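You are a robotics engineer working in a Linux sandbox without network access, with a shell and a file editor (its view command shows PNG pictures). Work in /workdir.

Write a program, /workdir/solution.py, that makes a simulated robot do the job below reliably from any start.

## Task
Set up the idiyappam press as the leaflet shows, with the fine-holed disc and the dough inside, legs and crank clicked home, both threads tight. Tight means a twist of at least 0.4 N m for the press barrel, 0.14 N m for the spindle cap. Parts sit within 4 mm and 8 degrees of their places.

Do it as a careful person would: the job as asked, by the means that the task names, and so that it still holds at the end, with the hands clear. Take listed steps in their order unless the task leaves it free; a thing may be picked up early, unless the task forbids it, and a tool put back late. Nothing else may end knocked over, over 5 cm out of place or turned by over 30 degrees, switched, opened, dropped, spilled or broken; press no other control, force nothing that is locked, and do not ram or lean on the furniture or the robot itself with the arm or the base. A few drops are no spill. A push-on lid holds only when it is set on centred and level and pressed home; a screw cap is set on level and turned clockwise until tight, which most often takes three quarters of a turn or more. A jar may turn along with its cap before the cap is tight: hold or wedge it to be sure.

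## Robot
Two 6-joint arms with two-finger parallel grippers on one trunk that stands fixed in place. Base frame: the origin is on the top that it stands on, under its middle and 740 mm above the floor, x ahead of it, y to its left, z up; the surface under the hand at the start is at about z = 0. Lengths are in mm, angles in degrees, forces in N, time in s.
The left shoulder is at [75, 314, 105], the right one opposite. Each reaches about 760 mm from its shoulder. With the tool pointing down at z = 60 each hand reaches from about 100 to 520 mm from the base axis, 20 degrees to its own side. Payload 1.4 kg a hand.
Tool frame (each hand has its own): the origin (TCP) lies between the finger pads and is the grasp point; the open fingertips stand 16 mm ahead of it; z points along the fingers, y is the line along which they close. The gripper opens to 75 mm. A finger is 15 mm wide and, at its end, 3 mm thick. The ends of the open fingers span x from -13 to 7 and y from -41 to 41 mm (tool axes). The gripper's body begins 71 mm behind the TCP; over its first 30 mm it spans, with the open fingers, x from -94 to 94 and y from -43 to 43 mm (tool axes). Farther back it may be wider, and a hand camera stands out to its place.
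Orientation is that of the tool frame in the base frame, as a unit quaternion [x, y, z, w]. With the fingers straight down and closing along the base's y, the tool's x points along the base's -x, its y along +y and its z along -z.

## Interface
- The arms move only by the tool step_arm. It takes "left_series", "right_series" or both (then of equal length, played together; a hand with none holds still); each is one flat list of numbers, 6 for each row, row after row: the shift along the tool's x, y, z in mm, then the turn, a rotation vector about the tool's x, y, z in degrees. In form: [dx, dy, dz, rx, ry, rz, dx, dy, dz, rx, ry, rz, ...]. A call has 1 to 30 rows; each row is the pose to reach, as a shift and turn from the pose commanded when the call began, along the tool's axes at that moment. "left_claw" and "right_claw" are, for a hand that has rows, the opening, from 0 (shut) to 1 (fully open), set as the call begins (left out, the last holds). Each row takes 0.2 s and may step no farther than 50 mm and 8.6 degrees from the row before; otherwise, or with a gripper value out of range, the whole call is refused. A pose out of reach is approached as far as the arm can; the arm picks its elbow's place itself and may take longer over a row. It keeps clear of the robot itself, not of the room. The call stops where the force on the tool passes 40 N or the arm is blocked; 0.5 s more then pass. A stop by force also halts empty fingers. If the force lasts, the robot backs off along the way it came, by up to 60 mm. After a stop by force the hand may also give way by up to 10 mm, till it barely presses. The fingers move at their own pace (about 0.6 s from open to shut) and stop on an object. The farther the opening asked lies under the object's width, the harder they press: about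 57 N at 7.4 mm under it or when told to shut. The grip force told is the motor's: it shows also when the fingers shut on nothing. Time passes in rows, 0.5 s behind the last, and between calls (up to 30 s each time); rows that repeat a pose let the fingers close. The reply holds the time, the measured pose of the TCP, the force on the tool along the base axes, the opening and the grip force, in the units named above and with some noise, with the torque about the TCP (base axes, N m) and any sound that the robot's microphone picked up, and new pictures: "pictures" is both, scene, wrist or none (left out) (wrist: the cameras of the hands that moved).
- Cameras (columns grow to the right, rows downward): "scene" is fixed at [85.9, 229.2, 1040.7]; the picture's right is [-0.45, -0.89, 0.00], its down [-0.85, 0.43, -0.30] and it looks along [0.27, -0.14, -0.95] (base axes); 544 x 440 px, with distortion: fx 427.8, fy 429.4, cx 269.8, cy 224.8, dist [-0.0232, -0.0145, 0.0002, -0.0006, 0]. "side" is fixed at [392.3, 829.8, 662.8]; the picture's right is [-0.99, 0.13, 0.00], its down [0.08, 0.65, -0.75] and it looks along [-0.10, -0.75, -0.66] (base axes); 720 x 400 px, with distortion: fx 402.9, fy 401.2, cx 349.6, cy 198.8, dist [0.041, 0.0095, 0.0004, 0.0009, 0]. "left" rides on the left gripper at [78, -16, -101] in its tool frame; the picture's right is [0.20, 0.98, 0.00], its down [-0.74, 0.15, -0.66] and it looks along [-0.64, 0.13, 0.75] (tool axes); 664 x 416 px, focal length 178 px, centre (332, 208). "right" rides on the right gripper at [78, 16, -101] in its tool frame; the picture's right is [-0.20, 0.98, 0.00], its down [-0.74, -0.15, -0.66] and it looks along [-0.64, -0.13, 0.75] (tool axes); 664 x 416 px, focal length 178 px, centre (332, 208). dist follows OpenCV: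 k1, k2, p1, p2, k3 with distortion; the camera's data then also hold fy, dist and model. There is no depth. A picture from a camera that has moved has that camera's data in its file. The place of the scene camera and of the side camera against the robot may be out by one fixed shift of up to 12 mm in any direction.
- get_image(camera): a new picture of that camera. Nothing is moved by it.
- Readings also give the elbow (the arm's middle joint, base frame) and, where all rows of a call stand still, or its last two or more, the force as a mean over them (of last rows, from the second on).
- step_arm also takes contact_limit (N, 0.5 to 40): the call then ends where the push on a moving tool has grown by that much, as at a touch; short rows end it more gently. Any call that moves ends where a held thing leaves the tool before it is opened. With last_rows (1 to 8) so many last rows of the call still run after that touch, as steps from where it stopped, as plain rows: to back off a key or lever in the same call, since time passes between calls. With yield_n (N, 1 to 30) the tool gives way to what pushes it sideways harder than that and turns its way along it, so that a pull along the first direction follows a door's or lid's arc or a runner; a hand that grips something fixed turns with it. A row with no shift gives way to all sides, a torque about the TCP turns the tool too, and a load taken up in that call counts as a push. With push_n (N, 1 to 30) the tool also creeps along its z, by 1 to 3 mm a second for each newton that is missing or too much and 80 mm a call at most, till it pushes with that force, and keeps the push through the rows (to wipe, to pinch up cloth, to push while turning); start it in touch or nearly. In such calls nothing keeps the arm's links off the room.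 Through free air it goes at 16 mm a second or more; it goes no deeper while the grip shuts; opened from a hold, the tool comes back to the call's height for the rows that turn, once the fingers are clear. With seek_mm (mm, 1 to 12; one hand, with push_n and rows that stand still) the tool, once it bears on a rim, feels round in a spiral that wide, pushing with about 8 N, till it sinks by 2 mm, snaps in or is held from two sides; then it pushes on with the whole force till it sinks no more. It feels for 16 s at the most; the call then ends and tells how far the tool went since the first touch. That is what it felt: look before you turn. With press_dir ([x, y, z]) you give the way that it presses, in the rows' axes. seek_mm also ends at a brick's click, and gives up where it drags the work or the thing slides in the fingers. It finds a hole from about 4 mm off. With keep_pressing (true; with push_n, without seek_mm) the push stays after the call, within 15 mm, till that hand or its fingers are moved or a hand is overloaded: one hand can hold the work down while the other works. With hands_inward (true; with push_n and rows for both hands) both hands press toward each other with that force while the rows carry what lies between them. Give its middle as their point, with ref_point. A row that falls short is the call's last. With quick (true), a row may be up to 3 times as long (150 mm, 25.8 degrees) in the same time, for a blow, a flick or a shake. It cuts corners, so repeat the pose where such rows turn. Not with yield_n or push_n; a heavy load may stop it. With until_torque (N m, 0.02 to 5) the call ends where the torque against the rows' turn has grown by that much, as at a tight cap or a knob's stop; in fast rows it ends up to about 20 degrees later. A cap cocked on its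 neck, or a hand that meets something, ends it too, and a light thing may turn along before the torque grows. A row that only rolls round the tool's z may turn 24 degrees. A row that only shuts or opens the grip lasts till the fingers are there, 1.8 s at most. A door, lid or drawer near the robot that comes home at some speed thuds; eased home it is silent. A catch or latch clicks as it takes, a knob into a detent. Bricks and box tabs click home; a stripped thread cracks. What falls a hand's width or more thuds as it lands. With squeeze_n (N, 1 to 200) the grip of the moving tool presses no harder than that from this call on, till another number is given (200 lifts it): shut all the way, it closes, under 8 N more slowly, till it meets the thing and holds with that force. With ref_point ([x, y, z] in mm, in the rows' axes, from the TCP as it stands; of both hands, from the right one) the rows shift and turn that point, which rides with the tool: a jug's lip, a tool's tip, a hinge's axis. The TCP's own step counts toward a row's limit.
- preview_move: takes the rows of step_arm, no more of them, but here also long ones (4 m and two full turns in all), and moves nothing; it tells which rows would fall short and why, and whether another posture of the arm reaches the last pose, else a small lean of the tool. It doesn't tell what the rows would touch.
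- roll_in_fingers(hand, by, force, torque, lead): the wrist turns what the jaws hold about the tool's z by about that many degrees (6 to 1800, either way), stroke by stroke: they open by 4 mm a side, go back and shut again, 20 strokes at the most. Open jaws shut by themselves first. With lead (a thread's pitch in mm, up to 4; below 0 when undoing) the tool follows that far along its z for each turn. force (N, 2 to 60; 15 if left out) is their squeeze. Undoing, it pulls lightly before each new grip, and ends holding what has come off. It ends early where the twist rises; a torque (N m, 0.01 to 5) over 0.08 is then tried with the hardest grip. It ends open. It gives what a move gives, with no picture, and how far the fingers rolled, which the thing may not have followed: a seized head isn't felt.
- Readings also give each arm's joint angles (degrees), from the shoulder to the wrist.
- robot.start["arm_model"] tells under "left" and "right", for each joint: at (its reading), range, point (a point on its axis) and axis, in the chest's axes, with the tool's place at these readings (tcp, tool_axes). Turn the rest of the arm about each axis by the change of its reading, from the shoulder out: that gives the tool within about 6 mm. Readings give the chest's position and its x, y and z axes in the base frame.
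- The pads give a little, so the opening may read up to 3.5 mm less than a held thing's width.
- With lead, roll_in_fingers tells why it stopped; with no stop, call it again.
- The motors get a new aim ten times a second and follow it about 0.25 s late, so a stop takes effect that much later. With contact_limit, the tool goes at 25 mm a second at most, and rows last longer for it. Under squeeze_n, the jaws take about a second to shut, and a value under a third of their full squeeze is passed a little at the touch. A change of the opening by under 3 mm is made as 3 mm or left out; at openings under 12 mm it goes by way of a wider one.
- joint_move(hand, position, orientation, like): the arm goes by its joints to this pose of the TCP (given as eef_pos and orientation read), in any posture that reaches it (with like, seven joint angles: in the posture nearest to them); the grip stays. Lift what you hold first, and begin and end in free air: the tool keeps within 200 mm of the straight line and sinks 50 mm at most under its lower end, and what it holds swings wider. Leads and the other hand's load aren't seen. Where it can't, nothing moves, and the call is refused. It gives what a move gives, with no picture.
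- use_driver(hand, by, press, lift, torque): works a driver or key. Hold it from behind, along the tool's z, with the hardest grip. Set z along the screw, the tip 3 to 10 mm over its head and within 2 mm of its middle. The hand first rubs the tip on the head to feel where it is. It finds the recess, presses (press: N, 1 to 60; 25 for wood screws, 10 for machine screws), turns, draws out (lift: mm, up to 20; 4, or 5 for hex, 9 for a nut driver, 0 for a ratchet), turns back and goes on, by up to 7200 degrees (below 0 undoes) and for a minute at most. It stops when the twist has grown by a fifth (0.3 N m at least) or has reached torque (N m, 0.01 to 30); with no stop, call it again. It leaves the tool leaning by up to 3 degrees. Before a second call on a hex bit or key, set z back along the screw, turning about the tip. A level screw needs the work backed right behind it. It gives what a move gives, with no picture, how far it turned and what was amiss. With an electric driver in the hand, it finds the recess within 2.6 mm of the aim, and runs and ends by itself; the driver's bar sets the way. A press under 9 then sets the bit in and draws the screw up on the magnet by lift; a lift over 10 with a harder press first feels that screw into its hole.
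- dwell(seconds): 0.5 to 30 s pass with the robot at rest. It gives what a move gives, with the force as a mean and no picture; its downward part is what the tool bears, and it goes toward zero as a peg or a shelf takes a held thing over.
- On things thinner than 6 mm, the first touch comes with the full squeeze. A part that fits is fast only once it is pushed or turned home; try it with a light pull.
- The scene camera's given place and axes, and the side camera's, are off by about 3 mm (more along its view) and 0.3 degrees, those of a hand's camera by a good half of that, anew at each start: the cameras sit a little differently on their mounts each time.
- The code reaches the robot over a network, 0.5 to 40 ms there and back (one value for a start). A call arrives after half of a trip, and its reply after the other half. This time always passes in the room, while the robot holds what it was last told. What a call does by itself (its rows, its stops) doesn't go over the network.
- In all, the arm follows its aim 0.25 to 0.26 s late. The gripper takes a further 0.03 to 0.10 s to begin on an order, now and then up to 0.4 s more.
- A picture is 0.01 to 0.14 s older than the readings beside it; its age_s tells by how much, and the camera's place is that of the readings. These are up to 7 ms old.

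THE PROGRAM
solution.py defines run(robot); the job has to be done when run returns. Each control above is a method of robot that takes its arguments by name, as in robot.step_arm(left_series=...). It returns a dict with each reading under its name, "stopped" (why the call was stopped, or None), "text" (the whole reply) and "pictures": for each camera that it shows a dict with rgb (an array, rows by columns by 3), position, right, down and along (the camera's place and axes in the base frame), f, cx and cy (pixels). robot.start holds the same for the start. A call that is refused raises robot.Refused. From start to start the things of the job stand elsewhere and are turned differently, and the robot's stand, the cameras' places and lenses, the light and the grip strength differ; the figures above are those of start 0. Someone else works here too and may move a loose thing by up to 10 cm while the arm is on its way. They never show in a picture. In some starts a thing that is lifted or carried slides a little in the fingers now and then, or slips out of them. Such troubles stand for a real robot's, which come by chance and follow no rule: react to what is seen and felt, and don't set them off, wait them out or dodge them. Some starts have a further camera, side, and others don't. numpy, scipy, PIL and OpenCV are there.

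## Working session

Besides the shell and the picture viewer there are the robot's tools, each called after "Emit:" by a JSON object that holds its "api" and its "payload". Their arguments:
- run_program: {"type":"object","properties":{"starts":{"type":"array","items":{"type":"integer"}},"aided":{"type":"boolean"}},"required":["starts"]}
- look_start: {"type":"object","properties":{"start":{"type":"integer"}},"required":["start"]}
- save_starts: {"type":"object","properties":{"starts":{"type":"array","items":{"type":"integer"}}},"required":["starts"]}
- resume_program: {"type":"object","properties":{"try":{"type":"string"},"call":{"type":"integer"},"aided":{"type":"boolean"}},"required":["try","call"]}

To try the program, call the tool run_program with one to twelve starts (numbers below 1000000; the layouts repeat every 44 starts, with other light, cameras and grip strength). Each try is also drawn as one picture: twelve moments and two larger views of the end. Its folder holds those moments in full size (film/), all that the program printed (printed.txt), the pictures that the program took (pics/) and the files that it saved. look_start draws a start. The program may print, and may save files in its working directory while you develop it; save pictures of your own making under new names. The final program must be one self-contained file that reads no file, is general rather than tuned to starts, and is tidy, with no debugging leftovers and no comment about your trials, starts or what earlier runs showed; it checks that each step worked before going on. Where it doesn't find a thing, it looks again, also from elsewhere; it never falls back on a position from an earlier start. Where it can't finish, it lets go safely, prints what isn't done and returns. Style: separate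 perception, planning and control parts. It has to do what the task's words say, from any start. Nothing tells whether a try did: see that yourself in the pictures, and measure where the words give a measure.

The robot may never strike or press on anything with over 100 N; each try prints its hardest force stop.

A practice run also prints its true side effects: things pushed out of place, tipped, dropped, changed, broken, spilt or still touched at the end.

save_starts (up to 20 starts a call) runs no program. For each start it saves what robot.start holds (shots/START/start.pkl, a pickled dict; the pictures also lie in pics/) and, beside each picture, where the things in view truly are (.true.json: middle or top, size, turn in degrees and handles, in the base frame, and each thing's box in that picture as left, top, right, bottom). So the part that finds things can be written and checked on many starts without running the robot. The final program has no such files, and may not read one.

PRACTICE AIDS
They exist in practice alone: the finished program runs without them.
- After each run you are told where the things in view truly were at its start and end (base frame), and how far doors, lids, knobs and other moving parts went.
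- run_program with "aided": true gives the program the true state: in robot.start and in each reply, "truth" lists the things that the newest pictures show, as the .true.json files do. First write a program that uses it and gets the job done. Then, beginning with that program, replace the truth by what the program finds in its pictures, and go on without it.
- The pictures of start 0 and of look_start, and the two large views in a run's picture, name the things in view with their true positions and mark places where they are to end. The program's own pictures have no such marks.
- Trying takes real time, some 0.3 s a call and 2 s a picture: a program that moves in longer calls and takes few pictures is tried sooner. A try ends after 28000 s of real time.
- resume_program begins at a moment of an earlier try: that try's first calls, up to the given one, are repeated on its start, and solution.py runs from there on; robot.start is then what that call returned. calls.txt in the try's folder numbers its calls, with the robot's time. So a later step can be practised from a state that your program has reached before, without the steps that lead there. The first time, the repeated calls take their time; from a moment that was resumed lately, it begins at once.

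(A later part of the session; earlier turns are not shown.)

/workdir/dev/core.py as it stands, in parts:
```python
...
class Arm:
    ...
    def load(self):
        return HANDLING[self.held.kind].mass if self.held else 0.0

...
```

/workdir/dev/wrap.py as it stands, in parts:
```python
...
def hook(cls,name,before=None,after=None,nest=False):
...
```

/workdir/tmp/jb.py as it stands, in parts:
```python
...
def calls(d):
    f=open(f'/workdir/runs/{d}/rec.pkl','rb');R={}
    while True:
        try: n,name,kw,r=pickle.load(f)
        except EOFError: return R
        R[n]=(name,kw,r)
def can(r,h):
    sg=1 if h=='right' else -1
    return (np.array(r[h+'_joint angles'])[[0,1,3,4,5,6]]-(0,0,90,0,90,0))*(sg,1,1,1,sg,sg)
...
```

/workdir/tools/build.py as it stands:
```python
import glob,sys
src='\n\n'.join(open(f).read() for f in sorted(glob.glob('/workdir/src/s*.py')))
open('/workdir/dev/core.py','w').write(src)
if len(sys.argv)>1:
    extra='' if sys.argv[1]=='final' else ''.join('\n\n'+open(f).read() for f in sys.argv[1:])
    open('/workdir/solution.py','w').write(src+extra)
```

View /workdir/runs/044_start34/film.png

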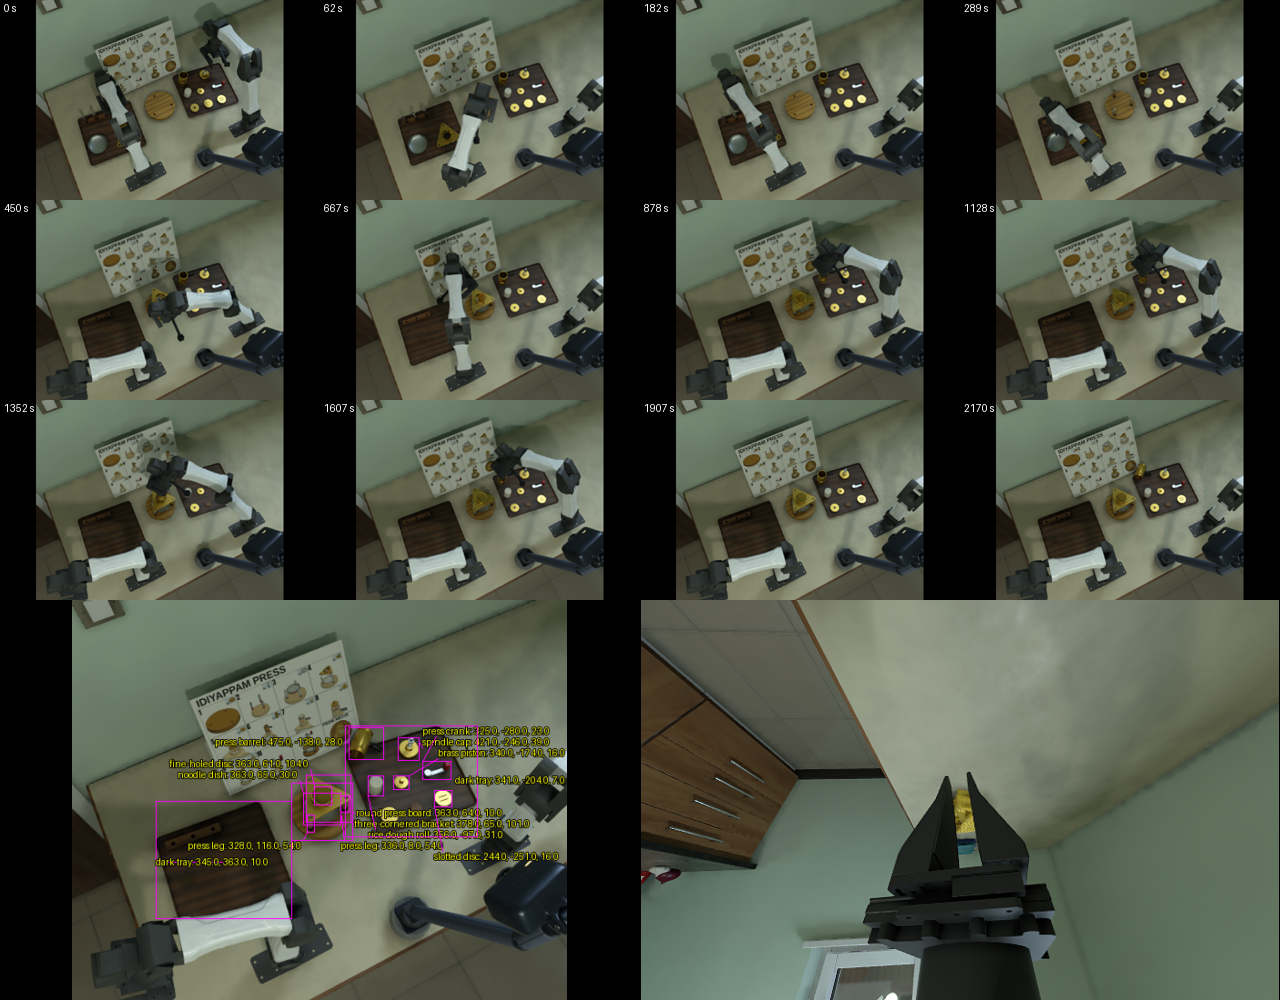

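```bash
cd /workdir && python - <<'E'
import cv2,numpy as np
ims=[]
for n in ['210_right','214_right','221_right','225_right','232_right','267_left','281_right','1355_right']:
    im=cv2.imread(f'runs/044_start34/pics/{n}.png');im=im[90:330,190:480];im=cv2.resize(im,None,fx=1.7,fy=1.7,interpolation=cv2.INTER_CUBIC);im=(255*(im/255)**.7).astype(np.uint8);cv2.putText(im,n,(4,14),0,.5,(0,0,255));ims.append(im)
cv2.imwrite('tmp/a.png',np.vstack([np.hstack(ims[:3]),np.hstack(ims[3:6])]))
E
sed -n 200,235p runs/044_start34/calls.txt | tr '\n' ';'
```

```text
200 380.4 s step_arm;201 381.3 s step_arm;202 383.2 s step_arm;203 384.7 s step_arm;204 386.0 s step_arm;205 386.0 s get_image;206 388.2 s step_arm;207 394.2 s step_arm;208 400.1 s step_arm;209 400.1 s get_image;210 404.2 s step_arm;211 404.3 s get_image;212 407.6 s step_arm;213 407.6 s get_image;214 411.2 s step_arm;215 411.2 s get_image;216 415.6 s step_arm;217 415.6 s get_image;218 419.2 s step_arm;219 419.3 s get_image;220 425.7 s step_arm;221 432.1 s step_arm;222 432.2 s get_image;223 434.8 s step_arm;224 434.9 s get_image;225 438.3 s step_arm;226 438.3 s get_image;227 442.9 s step_arm;228 442.9 s get_image;229 447.0 s step_arm;230 447.0 s get_image;231 449.6 s step_arm;232 451.0 s step_arm;233 451.0 s get_image;234 457.2 s step_arm;235 457.3 s get_image;
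```

View /workdir/tmp/a.png

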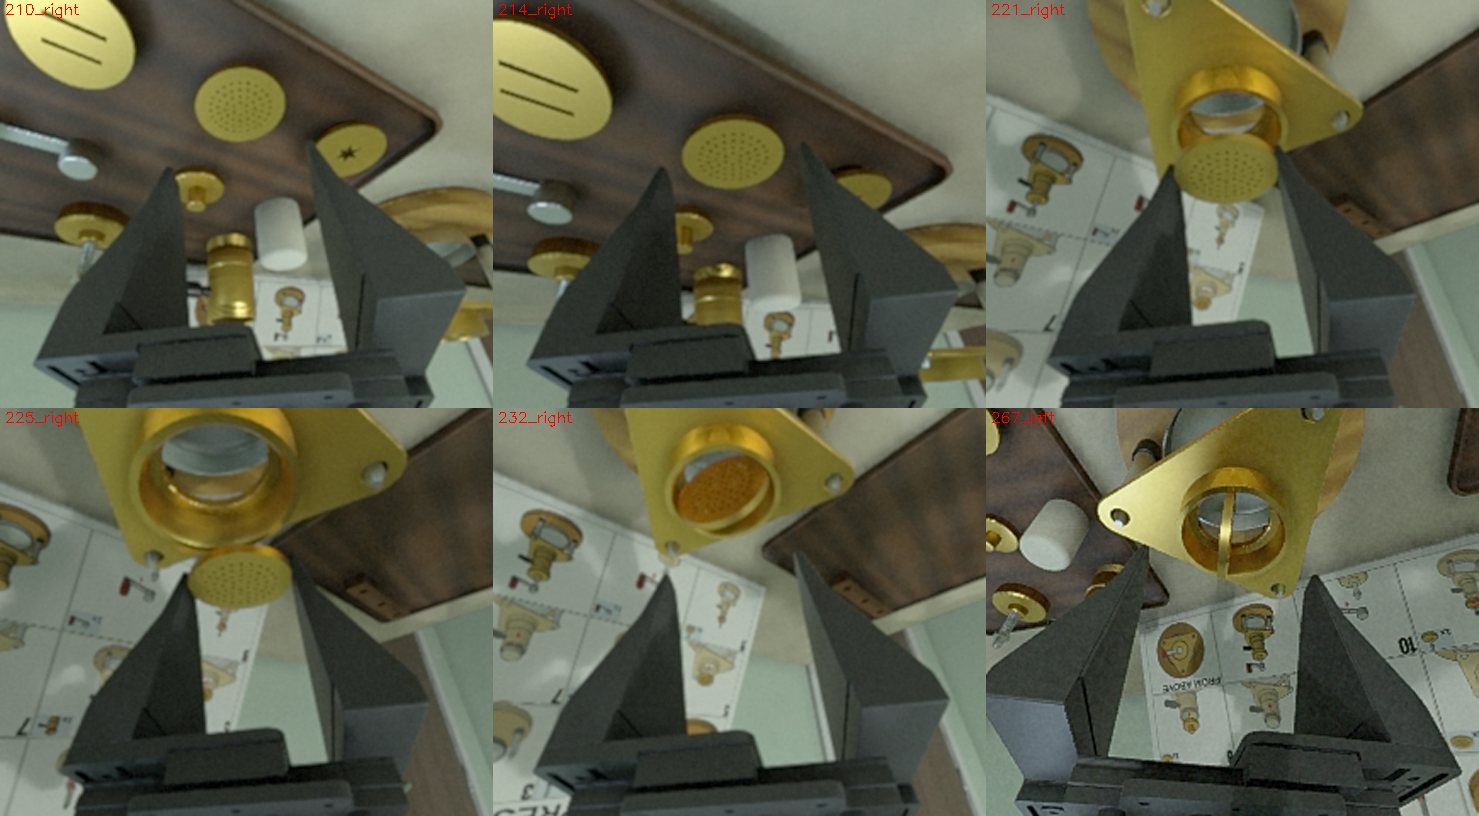

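```bash
cd /workdir && cat > dev/stop.py <<'E'
class Done(BaseException): pass
def _stop(j,kind):
    if kind=='barrel': raise Done
hook(Job,'fit_part',before=_stop)
_run2=run
def run(robot):
    try: _run2(robot)
    except Done: pass
E
python tools/build.py dev/wrap.py dev/stop.py
```

```text
(no output)
```

Emit:
{"api": "run_program", "payload": {"starts": [34], "aided": true}}

```text
start 34: the program ran to its end; ended at 845 s after 464 calls; force stops 0; side effects: none; picture: runs/045_start34/film.png
truly, at the start (base frame, mm): round press board middle [363.0, 68.0, 10.0], turned -85.0 degrees; noodle dish middle [312.0, 451.0, 14.0], turned -95.0 degrees; three-cornered bracket middle [305.0, 298.0, 15.0], turned -95.0 degrees; fine-holed disc middle [255.0, -172.0, 16.0], turned -98.0 degrees; rice dough roll middle [356.0, -97.0, 31.0], turned -98.0 degrees; brass piston middle [340.0, -174.0, 16.0], turned -98.0 degrees; press leg middle [451.0, 460.0, 54.0], turned -95.0 degrees; press leg middle [447.0, 405.0, 54.0], turned -95.0 degrees; press leg middle [442.0, 350.0, 54.0], turned -95.0 degrees; press barrel middle [437.0, -133.0, 44.0], turned -98.0 degrees; spindle cap middle [421.0, -246.0, 39.0], turned -98.0 degrees; press crank middle [325.0, -280.0, 23.0], turned -98.0 degrees; dark tray middle [345.0, 363.0, 10.0], turned -95.0 degrees; dark tray middle [341.0, -204.0, 7.0], turned -98.0 degrees; slotted disc middle [244.0, -251.0, 16.0], turned -98.0 degrees; star-holed disc middle [266.0, -93.0, 16.0], turned -98.0 degrees
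truly, at the end (base frame, mm): round press board middle [364.0, 71.0, 10.0], turned -86.0 degrees; noodle dish middle [363.0, 71.0, 30.0], turned 137.0 degrees; three-cornered bracket middle [379.0, 73.0, 101.0], turned -86.0 degrees; fine-holed disc middle [364.0, 71.0, 97.0], turned -66.0 degrees; rice dough roll middle [356.0, -97.0, 31.0], turned -98.0 degrees; brass piston middle [340.0, -174.0, 16.0], turned -98.0 degrees; press leg middle [337.0, 16.0, 54.0], turned -163.0 degrees; press leg middle [329.0, 123.0, 54.0], turned -144.0 degrees; press leg middle [426.0, 76.0, 54.0], turned -130.0 degrees; press barrel middle [437.0, -133.0, 44.0], turned -98.0 degrees; spindle cap middle [421.0, -246.0, 39.0], turned -98.0 degrees; press crank middle [325.0, -280.0, 23.0], turned -98.0 degrees; star-holed disc middle [266.0, -93.0, 16.0], turned -98.0 degrees; press leaflet middle [616.0, 62.0, 133.0], turned -90.0 degrees; dark tray middle [341.0, -204.0, 7.0], turned -98.0 degrees; dark tray middle [345.0, 363.0, 10.0], turned -95.0 degrees
Setback (set in leg 1): stopped in row 5 (left hand): the held thing left the tool; the commanded pose is now the measured one
Setback (set in the disc): the press is not where it was
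Setback (set in the disc): the press is not where it was
Setback (set in the disc): the press is not where it was
```

```bash
cd /workdir && awk '/STEP 5 /,/STEP 6 /' runs/045_start34/out.txt | cut -c1-220 | head -60
```

```text
 223  === STEP 5 disc clock 398.4 cpu 79.67
 224  travel left [112.2 560.5 234. ] 78 24 gap 75.0
 225  travel right [ 256.9 -169.6   64. ] 34 16 gap 62.0
 226  sight_part 0.84 disc@[ 256.7 -169.8   14.2] err[1.7 2.2 0.2] yaw-0.0 tilt 0.0/0 trim [-1.5  3.3 -0.4 -2.2  0.1 -1.5]
 227  approach z 41.18 miss [-1.  -1.6  2.7] [ 0.2  0.3 -0.7] F [ 0.4 -0.8  2.1] gap 62.0
 228  approach z 29.18 miss [-1.3 -1.8  1. ] [ 0.2  0.4 -0.6] F [-1.1 -1.3  0.5] gap 62.0
 229  sight_part 0.84 disc@[ 256.5 -169.9   14.2] err[1.5 2.1 0.2] yaw-0.0 tilt 0.0/0 trim [-1.3  3.7 -1.3 -1.   0.  -1.8]
 230  approach z 24.24 miss [-0.4 -1.1  1.4] [ 0.2  0.4 -0.5] F [ 0.5 -0.9  2.1] gap 62.0
 231  approach z 19.24 miss [-1.5 -1.4  0.5] [ 0.1  0.5 -0.5] F [-0.1 -0.3  1.8] gap 62.0
 232  approach z 19.24 miss [1.6 1.2 0.6] [ 0.2  0.5 -0.3] F [-0.9 -1.9 -1.3] gap 62.0
 233  fingers 0 -> 45.6
 235  travel right [368.5  71.4 133.7] 50 16 gap 45.6
 237  sight_held 0.62 [-0.   0.5 -0.2] [-0.3  0.8 -0. ]
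 237  sight_press 0.44 board@[366.6  70.5  -0. ] err[ 3.6  1.5 -0. ] yaw-0.8 tilt 0.0/0 | bracket@[367.4  70.3  90. ] err[4.8 1.6 0. ] yaw-0.3 tilt 0.0/0 trim [-0.3 -0.8  3.2 -0.2 -0.6  0.1]
 237  TRUE-taken [-0.4  0.2 -1. ] tilt 2 1.38 TRUE-grip [-0.8 -0.1 -0.8] 1.49
 238  approach z 123.0 miss [-0.3 -0.7 -2.7] [-0.2  1.2 -0. ] F [5.9 6.5 2.2] gap 45.6
 239  approach z 118.0 miss [-0.4  0.7  2.1] [0.3 0.6 0.1] F [4.8 5.9 2.9] gap 45.6
 241  sight_held 0.7 [-0.7 -0.  -0.9] [ 3.6 -2.8 -0.9]
 241  sight_press 0.45 board@[366.6  70.6  -0. ] err[ 3.6  1.6 -0. ] yaw-0.9 tilt 0.0/0 | bracket@[367.4  70.3  90. ] err[4.8 1.6 0. ] yaw-0.4 tilt 0.0/0 trim [ 0.  -0.2  3.3 -1.4 -0.9  0.6]
 241  TRUE-taken [ 0.1  0.4 -0.8] tilt 1 0.72 TRUE-grip [ 0.6 -0.1  0.1] 5.22
 242  approach z 113.5 miss [35.2 33.3 17.4] [ 9.8 -8.  -0.2] F [ -8.7 -11.4  -0.2] gap 45.6
 244  travel right [369.7  72.4 134.4] 51 11 gap 45.6
 246  sight_held 0.57 [-1.3 -1.  -0.6] [-7.9  6.3 -0.5]
 246  sight_press 0.3 board@[366.2  75.2  -0. ] err[ 3.2  6.2 -0. ] yaw-0.1 tilt 0.0/0 | bracket@[367.  75.  90.] err[3.4 5.3 0. ] yaw0.5 tilt 0.0/0 trim [ 1.4  3.   1.7 -2.2  0.6  4.1]
 246  !!! SETBACK the press is not where it was
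 247  PUT DOWN [ 256.5 -169.9   14.2] 0.0
 248  travel right [ 258.9 -168.8   65.9] 34 26 gap 45.6
 249  sight_held 0.68 [-1.4 -0.5 -0.7] [-5.5  7.6 -1. ]
 249  sight_part 0.74 tray@[ 343.5 -202.5   -0. ] err[ 2.5  1.5 -0. ] yaw-0.4 tilt 0.0/0 | tray@[351.  365.8   0. ] err[6.  2.8 0. ] yaw0.0 tilt 0.0/0 trim [ 2.4  3.8 -0.6 -1.3 -0.5  0.9]
 250  approach z 54.24 miss [-0.4 -1.1  1.3] [ 0.1  0.1 -0.6] F [-0.8  0.3  1.8] gap 45.6
 251  approach z 49.24 miss [-0.8 -1.2 -0.6] [-0.1  0.4 -0.5] F [-0.8  0.1  1. ] gap 45.6
 252  approach z 44.24 miss [-0.2 -0.8  0.2] [-0.1  0.5 -0.5] F [-0.6  0.1  1. ] gap 45.6
 253  approach z 39.24 miss [-0.9 -1.3 -0.1] [-0.2  0.5 -0.6] F [0.1 0.4 1. ] gap 45.6
 254  approach z 34.24 miss [-1.4 -1.2 -0.7] [-0.2  0.5 -0.5] F [-1.2 -0.5  0.6] gap 45.6
 255  approach z 29.24 miss [-1.5 -1.3 -0.3] [-0.1  0.4 -0.5] F [-0.6 -0.4  1.1] gap 45.6
 256  approach z 24.24 miss [-1.5 -0.6 -1. ] [-0.1  0.5 -0.4] F [ 0.7 -1.   2.8] gap 45.6
 257  approach z 17.24 miss [-2.1 -1.  -0.6] [-0.2  0.6 -0.5] F [ 0.5 -1.2  0.4] gap 45.6
 258  approach z 14.24 miss [ 0.4 -3.   0. ] [ 0.1  0.2 -1.2] F [0.4 1.2 2.2] gap 45.6
 259  approach z 12.24 miss [ 0.8 -0.3  1.7] [ 0.3 -0.2 -0.7] F [ 1.1 -2.   2.1] gap 45.6
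 260  press 0.0 hd 33.66 lag -0.16 miss [ 0.4 -0.6  0.2] z 14.14 F [ 0.3  0.9 -1.7] M -0.01 gap 45.6
 261  fingers 58 -> 57.7
 264  travel right [ 119.8 -522.1  222.2] -78 17 gap 57.7
 264  LOOK AGAIN 12
 265  travel left [319.7 477.9 165. ] -34 28 gap 75.0
 267  travel left [340.9 336.  165. ] 69 16 gap 75.0
 269  travel left [298.4 261.  165. ] -9 28 gap 75.0
 271  travel left [415.3 148.4 165. ] -82 22 gap 75.0
 273  travel left [308.5  74.7 165. ] 25 28 gap 75.0
 275  travel left [247.7 -82.6 165. ] -64 28 gap 75.0
 277  travel left [112.2 560.5 234. ] 78 24 gap 75.0
 278  travel right [ 296.7 -365.8  165. ] 58 28 gap 74.7
 280  travel right [ 295.6 -271.   165. ] 7 28 gap 74.7
 282  travel right [ 412.5 -163.1  165. ] 80 10 gap 74.7
 284  travel right [ 267.4 -168.4  165. ] -42 28 gap 74.7
 286  travel right [352.2  80.6 165. ] -4 30 gap 74.7
 289  travel right [297.1  75.1 165. ] 58 28 gap 74.7
 291  travel right [ 119.8 -522.1  222.2] -78 17 gap 74.7
 292  stock cpu 92.68 missing {}
 292  NEW board@[366.6  71.4  -0. ] err[ 3.6  2.4 -0. ] yaw-0.8 tilt 0.0/0
 292  === STEP 5 disc clock 526.7 cpu 92.68
```

```bash
cd /workdir && cat > tmp/k9.py <<'E'
import sys;sys.path.insert(0,'tmp')
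from jb import *
R=calls('045_start34')
for n in range(235,245):
    name,kw,r=R[n]
    s=np.array(kw.get('right_series',[0]*6)).reshape(-1,6)
    print(n,name,len(s),s[-1].round(1),can(r,'right').round(1),r['right_eef_pos'],r['stopped'])
E
python tmp/k9.py;  awk '/STEP 5 /,/STEP 6 /' runs/045_start34/out.txt | grep -n "approach z 1[12]\|travel right .3[67].* 13\|SETBACK\|sight_held\|sight_press" | cut -c1-150 | tail -42
```

```text
235 step_arm 25 [-229.2  146.6   19.1   -5.8    0.4  -15.8] [ 50.8  42.6 -51.5  77.1  -3.5   2. ] [353.8, 79.4, 157.0] None
236 step_arm 4 [0. 0. 0. 0. 0. 0.] [ 50.8  42.7 -51.5  77.1  -3.5   2. ] [353.7, 79.4, 157.0] None
22: 244  travel right [369.7  72.4 134.4] 51 11 gap 45.6
23: 246  sight_held 0.57 [-1.3 -1.  -0.6] [-7.9  6.3 -0.5]
24: 246  sight_press 0.3 board@[366.2  75.2  -0. ] err[ 3.2  6.2 -0. ] yaw-0.1 tilt 0.0/0 | bracket@[367.  75.  90.] err[3.4 5.3 0. ] yaw0.5 tilt 0.0/
25: 246  !!! SETBACK the press is not where it was
28: 249  sight_held 0.68 [-1.4 -0.5 -0.7] [-5.5  7.6 -1. ]
39: 259  approach z 12.24 miss [ 0.8 -0.3  1.7] [ 0.3 -0.2 -0.7] F [ 1.1 -2.   2.1] gap 45.6
70: 303  travel right [368.1  72.  133.8] 51 16 gap 45.6
71: 305  sight_held 0.64 [-0.   0.5 -0. ] [-0.4  0.8 -0. ]
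72: 305  sight_press 0.43 board@[366.4  71.5  -0. ] err[ 3.4  2.5 -0. ] yaw-0.9 tilt 0.0/0 | bracket@[367.1  71.3  90. ] err[3.6 1.6 0. ] yaw-0.4 tilt
74: 306  approach z 123.0 miss [-2.6  1.3 -1.3] [0.2 0.7 0.3] F [5.3 6.5 2.1] gap 45.6
75: 307  approach z 118.0 miss [ 0.  -1.  -1.3] [-0.1  0.4 -0. ] F [4.  6.8 3. ] gap 45.6
76: 309  sight_held 0.69 [-0.8 -0.1 -0.8] [ 3.3 -2.6 -0.4]
77: 309  sight_press 0.43 board@[366.3  71.5  -0. ] err[ 3.3  2.5 -0. ] yaw-0.9 tilt 0.0/0 | bracket@[367.1  71.2  90. ] err[3.5 1.6 0. ] yaw-0.3 tilt
79: 310  approach z 113.5 miss [37.5 40.  33.1] [11.9 -9.6 -0.6] F [-8.3 -9.1 -2.7] gap 45.6
81: 312  travel right [369.   72.6 134.4] 51 12 gap 45.6
82: 314  sight_held 0.72 [ 0.2  0.7 -0.3] [-8.7  7.2 -0.4]
83: 314  sight_press 0.22 board@[368.8  72.8  -0. ] err[ 4.8  1.8 -0. ] yaw-0.5 tilt 0.0/0 | bracket@[369.6  72.5  90. ] err[5.  0.6 0. ] yaw0.1 tilt 
84: 314  !!! SETBACK the press is not where it was
87: 318  sight_held 0.64 [-0.6 -0.1 -1. ] [-3.7  4.6 -2.3]
98: 328  approach z 12.38 miss [-0.3 -0.7  1.1] [-0.   0.   0.4] F [-0.4 -0.9  3.2] gap 45.6
131: 375  travel right [369.9  75.4 134.3] 51 16 gap 45.6
132: 377  sight_held 0.61 [ 0.2  0.7 -0.3] [-0.6  0.8 -0. ]
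133: 377  sight_press 0.46 board@[367.2  74.1  -0. ] err[ 3.2  3.1 -0. ] yaw-0.5 tilt 0.0/0 | bracket@[368.   73.9  90. ] err[3.4 2.  0. ] yaw0.1 tilt
135: 378  approach z 123.0 miss [-1.3 -0.5 -2.1] [-0.2  0.7  0.2] F [7.3 8.  4. ] gap 45.6
136: 379  approach z 118.0 miss [ 2.6 -2.4  2.4] [ 0.3  0.1 -0.3] F [4.4 7.1 2. ] gap 45.6
137: 381  sight_held 0.71 [-0.6  0.  -1. ] [ 3.2 -2.8 -1.5]
138: 381  sight_press 0.43 board@[367.4  73.8  -0. ] err[ 3.4  2.8 -0. ] yaw-0.3 tilt 0.0/0 | bracket@[368.1  73.5  90. ] err[3.6 1.6 0. ] yaw0.2 tilt
140: 382  approach z 113.5 miss [26.3 37.   6.8] [ 8.5 -7.2  0. ] F [ -8.5 -10.9   6.6] gap 45.6
141: 384  travel right [370.7  76.  135. ] 52 12 gap 45.6
142: 386  sight_held 0.32 [ -0.8  -1.  -10.9] [-7.8  6.2 -0.2]
143: 386  sight_press 0.26 board@[369.8  72.6  -0. ] err[ 5.8  1.6 -0. ] yaw-0.0 tilt 0.0/0 | bracket@[370.5  72.3  90. ] err[7.  0.4 0. ] yaw0.6 tilt
144: 386  !!! SETBACK the press is not where it was
147: 389  sight_held 0.24 [-2.9 -2.2 -6.4] [-8.5 12.5  1. ]
158: 399  approach z 12.39 miss [-1.1 -1.3  0.1] [ 0.   0.1 -0.1] F [1.8 1.8 1. ] gap 45.6
195: 456  sight_held 0.7 [ 0.3  0.1 -0.1] [0.3 0.5 0. ]
196: 456  sight_press 0.52 board@[367.2  73.7  -0. ] err[ 3.2  2.7 -0. ] yaw-0.1 tilt 0.0/0 | bracket@[368.   73.4  90. ] err[4.5 1.5 0. ] yaw0.5 tilt
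198: 457  approach z 123.0 miss [1.7 1.2 0.1] [-0.2 -0.2  0.2] F [ 4.1 -3.1  1.8] gap 45.9
199: 458  approach z 118.0 miss [1.4 0.5 0.4] [-0.1 -0.1  0.2] F [0.3 0.4 1.4] gap 45.9
200: 459  sight_held 0.69 [ 0.3  0.  -0.1] [0.3 0.5 0. ]
201: 459  sight_press 0.54 board@[367.2  73.7  -0. ] err[ 3.2  2.7 -0. ] yaw-0.2 tilt 0.0/0 | bracket@[368.   73.4  90. ] err[4.4 1.5 0. ] yaw0.4 tilt
203: 460  approach z 113.5 miss [ 0.5 -1.4  2. ] [-0.2 -0.1 -0.2] F [ 3.4 -2.3  1.9] gap 45.9
206: 464  sight_press 0.64 board@[367.2  73.7  -0. ] err[ 3.2  2.7 -0. ] yaw-0.1 tilt 0.0/0 | bracket@[367.9  73.5  90. ] err[ 4.4  1.6 -0. ] yaw0.4 tTraceback (most recent call last):
  File "/workdir/tmp/k9.py", line 7, in <module>
    print(n,name,len(s),s[-1].round(1),can(r,'right').round(1),r['right_eef_pos'],r['stopped'])
                                       ~~~^^^^^^^^^^^
  File "/workdir/tmp/jb.py", line 16, in can
    return (np.array(r[h+'_joint angles'])[[0,1,3,4,5,6]]-(0,0,90,0,90,0))*(sg,1,1,1,sg,sg)
                     ~^^^^^^^^^^^^^^^^^^^
KeyError: 'right_joint angles'
```

```bash
cd /workdir && sed -i "s/^    name,kw,r=R\[n\]/    name,kw,r=R[n]\n    if name=='get_image': continue/" tmp/k9.py && python tmp/k9.py; python - <<'E'
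import pickle
S=pickle.load(open('/workdir/shots/27/start.pkl','rb'));print([j['range'] for j in (S['arm_model']['right']['joints'] if 'joints' in S['arm_model']['right'] else [])] or S['arm_model']['right'])
E
```

```text
235 step_arm 25 [-229.2  146.6   19.1   -5.8    0.4  -15.8] [ 50.8  42.6 -51.5  77.1  -3.5   2. ] [353.8, 79.4, 157.0] None
236 step_arm 4 [0. 0. 0. 0. 0. 0.] [ 50.8  42.7 -51.5  77.1  -3.5   2. ] [353.7, 79.4, 157.0] None
238 step_arm 3 [-2.2  4.3 -0.1  0.5 -2.1 -0.8] [ 51.6  42.4 -48.   74.8  -2.8   2. ] [350.6, 82.6, 143.6] None
239 step_arm 2 [ 1.8 -0.1  4.6 -0.  -0.  -0. ] [ 51.8  41.5 -46.2  73.2  -2.7   2. ] [350.3, 83.9, 143.7] None
240 step_arm 4 [0. 0. 0. 0. 0. 0.] [ 51.8  41.5 -46.2  73.2  -2.7   2. ] [350.2, 83.9, 143.7] None
242 step_arm 8 [ 20.6 -13.3  35.1   0.7  11.3   0.3] [ 51.   51.  -65.1  75.1  -2.7   0.7] [384.7, 113.9, 157.6] None
243 step_arm 6 [-59.    1.8 -39.1  -1.2 -17.6  -0.4] [ 50.5  50.3 -61.9  73.5  -3.    0.8] [387.4, 111.2, 149.6] None
244 step_arm 10 [71.2  4.5 24.7  0.  18.4  0.6] [ 51.   53.3 -65.1  76.   -3.4   1. ] [381.6, 113.6, 136.5] None
{'at': [11.18, 4.24, 0.0, 100.23, 76.51, 89.54, 10.98], 'range': [[-148.0, 173.0], [-88.0, 118.0], [0.0, 0.0], [2.0, 175.0], [-88.0, 88.0], [2.0, 178.0], [-118.0, 118.0]], 'point': [[60.0, -300.0, -40.9], [79.6, -296.1, 0.0], [79.6, -296.1, 0.0], [98.8, -292.3, 263.3], [346.2, -243.4, 260.2], [383.7, -236.0, 185.5], [344.3, -243.5, 150.9]], 'axis': [[0.0, 0.0, 1.0], [-0.194, 0.981, 0.0], [0.0, 0.0, 0.0], [-0.194, 0.981, 0.0], [-0.194, 0.981, 0.0], [-0.9809, -0.1939, 0.0171], [-0.0183, 0.0045, -0.9998]], 'slides': [False, False, False, False, False, False, False], 'tcp': [297.9, -243.1, 20.7], 'tool_axes': [[-0.9998, -0.0035, 0.0183], [-0.0034, 1.0, 0.0046], [-0.0183, 0.0045,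 -0.9998]]}
```

```bash
cd /workdir && python - <<'E'
import re,glob
for f in sorted(glob.glob('runs/0[34]*/out.txt')):
    step='';out=[]
    for l in open(f):
        if 'STEP' in l: step=l.split()[4]
        m=re.search(r'^ *(\d+) +approach z ([\d.-]+) miss \[([^\]]*)\] \[([^\]]*)\]',l)
        if m:
            v=[float(x) for x in m[3].split()]
            if (v[0]**2+v[1]**2)**.5>7.5 or v[2]<-6.5: out.append(f'{step}:{m[1]}:z{float(m[2]):.0f}:{[round(x) for x in v]}')
    if out and int(f[5:8])>=33: print(f[5:-8],*out[:4],len(out))
E
```

```text
033_start176 piston:450:z45:[-1, 1, -8] piston:454:z28:[1, 2, -7] 2
033_start223 dough:406:z178:[10, 12, 3] dough:420:z162:[6, 5, 6] 2
033_start226 cap:449:z184:[0, 0, -7] 1
033_start236 leg:117:z30:[-2, 1, -7] 1
033_start238 barrel:338:z24:[-4, 3, -7] barrel:442:z44:[-2, 2, -7] barrel:443:z39:[-3, 1, -9] barrel:672:z45:[-1, 1, -7] 4
033_start239 crank:629:z39:[0, 2, -8] 1
034_start274 dish:169:z31:[-2, 0, -7] 1
035_start268 cap:470:z184:[-1, -1, -7] 1
035_start275 cap:440:z38:[-2, 1, -9] 1
036_start323 leg:84:z47:[38, 34, 0] leg:85:z42:[20, 18, -2] leg:86:z37:[12, 10, -1] 3
038_start316 leg:408:z47:[8, 3, -3] leg:447:z33:[-3, -1, -7] 2
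038_start317 leg:181:z7:[4, -7, 10] 1
038_start319 leg:456:z33:[-2, 0, -12] 1
040_start20 leg:61:z30:[-3, 1, -8] 1
040_start22 leg:63:z25:[-6, 5, -2] disc:242:z41:[-2, 2, -10] cap:541:z189:[-1, -1, -16] cap:542:z184:[0, -2, -8] 4
040_start24 crank:700:z27:[0, 0, -7] 1
041_start28 cap:448:z26:[-2, 3, -10] 1
041_start30 piston:420:z179:[7, -5, 1] 1
043_start115 leg:51:z97:[-3, 1, -8] dish:137:z40:[-4, -2, -18] 2
043_start353 leg:52:z97:[-2, 0, -7] crank:620:z39:[-1, 2, -7] 2
045_start34 disc:242:z114:[35, 33, 17] disc:310:z114:[38, 40, 33] disc:382:z114:[26, 37, 7] 3
```

```bash
cd /workdir && cat > tmp/k9.py <<'E'
import sys;sys.path.insert(0,'tmp')
from jb import *
for d,h,ns in (('043_start115','left',range(134,142)),('040_start22','right',range(538,545)),('040_start22','left',range(240,245)),('041_start28','left',range(446,451)),('040_start20','left',range(59,64)),('033_start223','right',range(403,409)),('033_start223','left',range(403,409))):
  R=calls(d);print(d)
  for n in ns:
    name,kw,r=R[n]
    if name=='get_image' or h+'_series' not in kw: continue
    s=np.array(kw.get(h+'_series',[0]*6)).reshape(-1,6)
    print(' ',n,len(s),s[-1].round(1),can(r,h).round(1),r[h+'_eef_pos'],r[h+'_contact_force'])
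E
python tmp/k9.py; grep -E "^ 13[4-9] " runs/043_start115/out.txt | cut -c1-170; grep -E "^ 5(3[89]|4[0-5]) " runs/040_start22/out.txt | cut -c1-150
```

```text
043_start115
  134 29 [-143.   109.9  410.1   -9.6   14.   -15. ] [ 27.4  59.8 -53.3  32.6 -16.8 -24.5] [630.3, 630.1, 88.6] [-4.9, -2.8, -1.2]
  135 4 [0. 0. 0. 0. 0. 0.] [ 27.4  59.8 -53.3  32.6 -16.8 -24.5] [630.3, 630.2, 88.5] [-4.7, -2.6, -0.4]
  137 5 [27.8  9.9 23.5 -0.8  1.1 -0.4] [ 27.8  61.3 -46.1  26.9 -16.7 -25.1] [624.8, 631.4, 36.3] [4.0, 2.0, 0.2]
  138 3 [-11.6  -3.3  -7.    1.   -2.   -0.7] [ 27.9  60.4 -44.6  24.7 -16.5 -25.4] [627.6, 633.1, 41.7] [9.4, 5.2, -0.3]
  139 4 [0. 0. 0. 0. 0. 0.] [ 27.9  60.4 -44.6  24.7 -16.5 -25.4] [627.5, 633.1, 41.5] [7.1, 3.5, -0.2]
  141 2 [ 7.8 -5.7  1.5  0.5  0.1  0.4] [ 27.6  60.3 -43.7  23.7 -16.4 -25.5] [629.7, 630.2, 39.0] [6.5, 3.7, 0.2]
040_start22
  538 24 [ -56.5  315.9 -142.8  -21.8   -0.9  -35.5] [ 51.4  38.3 -56.9  78.9   1.6   1.9] [360.4, 71.3, 216.9] [-3.2, -5.0, -6.7]
  539 4 [0. 0. 0. 0. 0. 0.] [ 51.4  38.3 -57.   78.9   1.6   1.9] [360.3, 71.4, 217.0] [-3.5, -6.1, -7.4]
  541 6 [36.7  5.3 42.4  0.1 11.9 -0.9] [ 52.   45.2 -66.5  85.7   1.5   1.9] [356.5, 74.9, 199.8] [-4.1, -7.1, 3.4]
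  542 7 [-25.  -10.2 -51.5   0.2 -10.8   1.3] [ 51.6  43.2 -63.3  83.7   1.6   1.9] [359.5, 72.3, 203.1] [5.0, 9.9, 2.0]
  543 4 [0. 0. 0. 0. 0. 0.] [ 51.5  43.3 -63.3  83.7   1.5   1.9] [359.4, 72.3, 202.8] [3.5, 7.9, 0.8]
040_start22
  240 4 [0. 0. 0. 0. 0. 0.] [-67.5  51.4 -51.6  70.3   0.9  -0.8] [252.4, -174.2, 89.6] [-1.1, 4.6, -0.5]
  242 5 [11.4 -3.5 30.9  0.1  1.   0.4] [-68.   52.3 -44.2  63.7   0.9  -0.6] [249.4, -177.2, 49.8] [1.8, -1.6, 2.3]
  243 2 [-3.4  6.5 -4.  -0.2 -2.  -0.7] [-67.7  51.3 -41.3  61.    0.9  -0.6] [252.4, -176.9, 44.6] [2.3, -6.1, 1.2]
  244 4 [0. 0. 0. 0. 0. 0.] [-67.7  51.3 -41.3  61.    0.9  -0.6] [252.5, -176.9, 44.6] [2.4, -6.6, 1.0]
041_start28
  447 5 [21.4 -1.8 26.1 -0.7  1.   0.7] [-54.5  53.2 -43.1  46.9  -7.8 -15.6] [404.3, -164.7, 54.3] [0.3, 0.8, 1.5]
  448 2 [-4.5 -0.8 -3.2  0.5 -1.8 -0.3] [-54.6  53.  -38.4  43.1  -8.2 -15.6] [403.0, -162.7, 34.7] [1.3, 1.4, -1.9]
  450 2 [ 0.5 -0.1  1.8  0.1 -0.3 -0.1] [-54.6  52.7 -38.1  42.1  -8.1 -15.6] [404.8, -164.9, 37.7] [7.0, -9.2, 0.3]
040_start20
  59 4 [0. 0. 0. 0. 0. 0.] [-52.7  46.7 -50.1  78.5   1.6   3.2] [344.8, -76.9, 116.7] [-2.0, 4.6, -3.3]
  61 3 [ 5.1 -3.4 16.5  0.2  1.3  0.4] [-53.   46.8 -46.5  75.5   1.7   3.2] [343.8, -79.9, 100.3] [4.7, -7.0, 1.8]
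  62 3 [ -2.7   7.2 -12.4  -0.4  -2.2  -0.8] [-52.6  46.1 -44.7  74.1   1.7   3.2] [346.4, -78.3, 98.8] [-0.9, 0.0, -3.0]
  63 4 [0. 0. 0. 0. 0. 0.] [-52.6  46.  -44.7  74.    1.7   3.2] [346.5, -78.2, 99.1] [1.6, -4.1, -0.7]
033_start223
  403 2 [-0.1  1.9  0.9 -0.1 -1.1 -0.3] [ 41.   18.  -32.8  81.5  -2.   -2.8] [342.7, -49.2, 238.7] [3.9, 2.9, 1.6]
  404 2 [ 2.4 -3.3  4.4  0.2  0.1  0.5] [ 40.7  17.2 -30.6  80.3  -2.   -2.8] [342.5, -51.7, 233.9] [5.4, 4.6, 5.1]
  406 5 [-13.9   2.2  17.4  -0.6   4.5  -2.3] [ 41.3  26.5 -44.   87.8  -1.8  -3.9] [353.6, -39.1, 231.3] [-1.9, -2.6, -2.3]
  407 3 [12.1 -1.  -4.6 -0.9  1.   0.8] [ 40.8  25.4 -40.7  87.7  -2.6  -4.3] [348.6, -45.1, 223.8] [4.8, 4.4, 2.9]
  408 2 [ 5.1 -0.   4.7 -0.1  0.8  0.1] [ 40.7  24.3 -38.3  85.9  -2.6  -4.3] [348.8, -45.9, 221.0] [4.6, 4.4, 4.0]
033_start223
 134  travel left [625.6 634.7  63. ] 57 49 gap 25.0
 136  sight_part 0.59 dish@[666.5 608.2   3.9] err[-8.5  0.2 -0.1] yaw-0.0 tilt 0.0/0 trim [-0.9  0.9 -1.4 -1.6  2.2  2. ]
 137  approach z 39.86 miss [ -3.6  -2.2 -17.9] [-0.5  1.6 -0.1] F [4.  2.  0.2] gap 25.0
 138  approach z 27.86 miss [-0.7 -0.3 -1.2] [-0.   0.   0.1] F [ 9.4  5.2 -0.3] gap 25.0
 538  travel right [365.9  66.  203.9] 50 28 gap 57.4
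 540  sight_held 0.64 [ 0.9  1.  -4.8] [ 1.4 -1.3 -0.1]
 540  sight_press 0.52 board@[367.   66.5  -0. ] err[ 3.  -7.5 -0. ] yaw0.3 tilt 0.0/0 | piston@[367.3  65.9 153. ] err[ 3.3 -8.1 -0. ] yaw0.0 tilt 0.
 540  TRUE-taken [ 0.4  0.1 -6.3] tilt 1 0.2 TRUE-grip [-0.9  0.2 -1.6] 2.08
 541  approach z 189.0 miss [ -1.   -0.8 -15.6] [-1.6  1.4 -0.3] F [-4.1 -7.1  3.4] gap 57.4
 542  approach z 184.0 miss [ 0.4 -2.  -7.9] [-1.1  0.8 -0.5] F [5.  9.9 2. ] gap 57.4
 544  sight_held 0.64 [ 1.   1.2 -4.4] [ 3.1 -2.7  0. ]
 544  sight_press 0.55 board@[367.2  65.9  -0. ] err[ 3.2 -8.1 -0. ] yaw0.4 tilt 0.0/0 | piston@[367.5  65.4 153. ] err[ 3.5 -7.6  0. ] yaw0.0 tilt 0.
 544  TRUE-taken [ 1.3 -0.3 -4.9] tilt 0 3.35 TRUE-grip [-0.3 -0.3 -0.5] 0.77
 545  approach z 175.0 miss [-0.3  0.2 -1.6] [ 0.2 -0.  -0. ] F [-3.8 -5.1  1.8] gap 57.4
```

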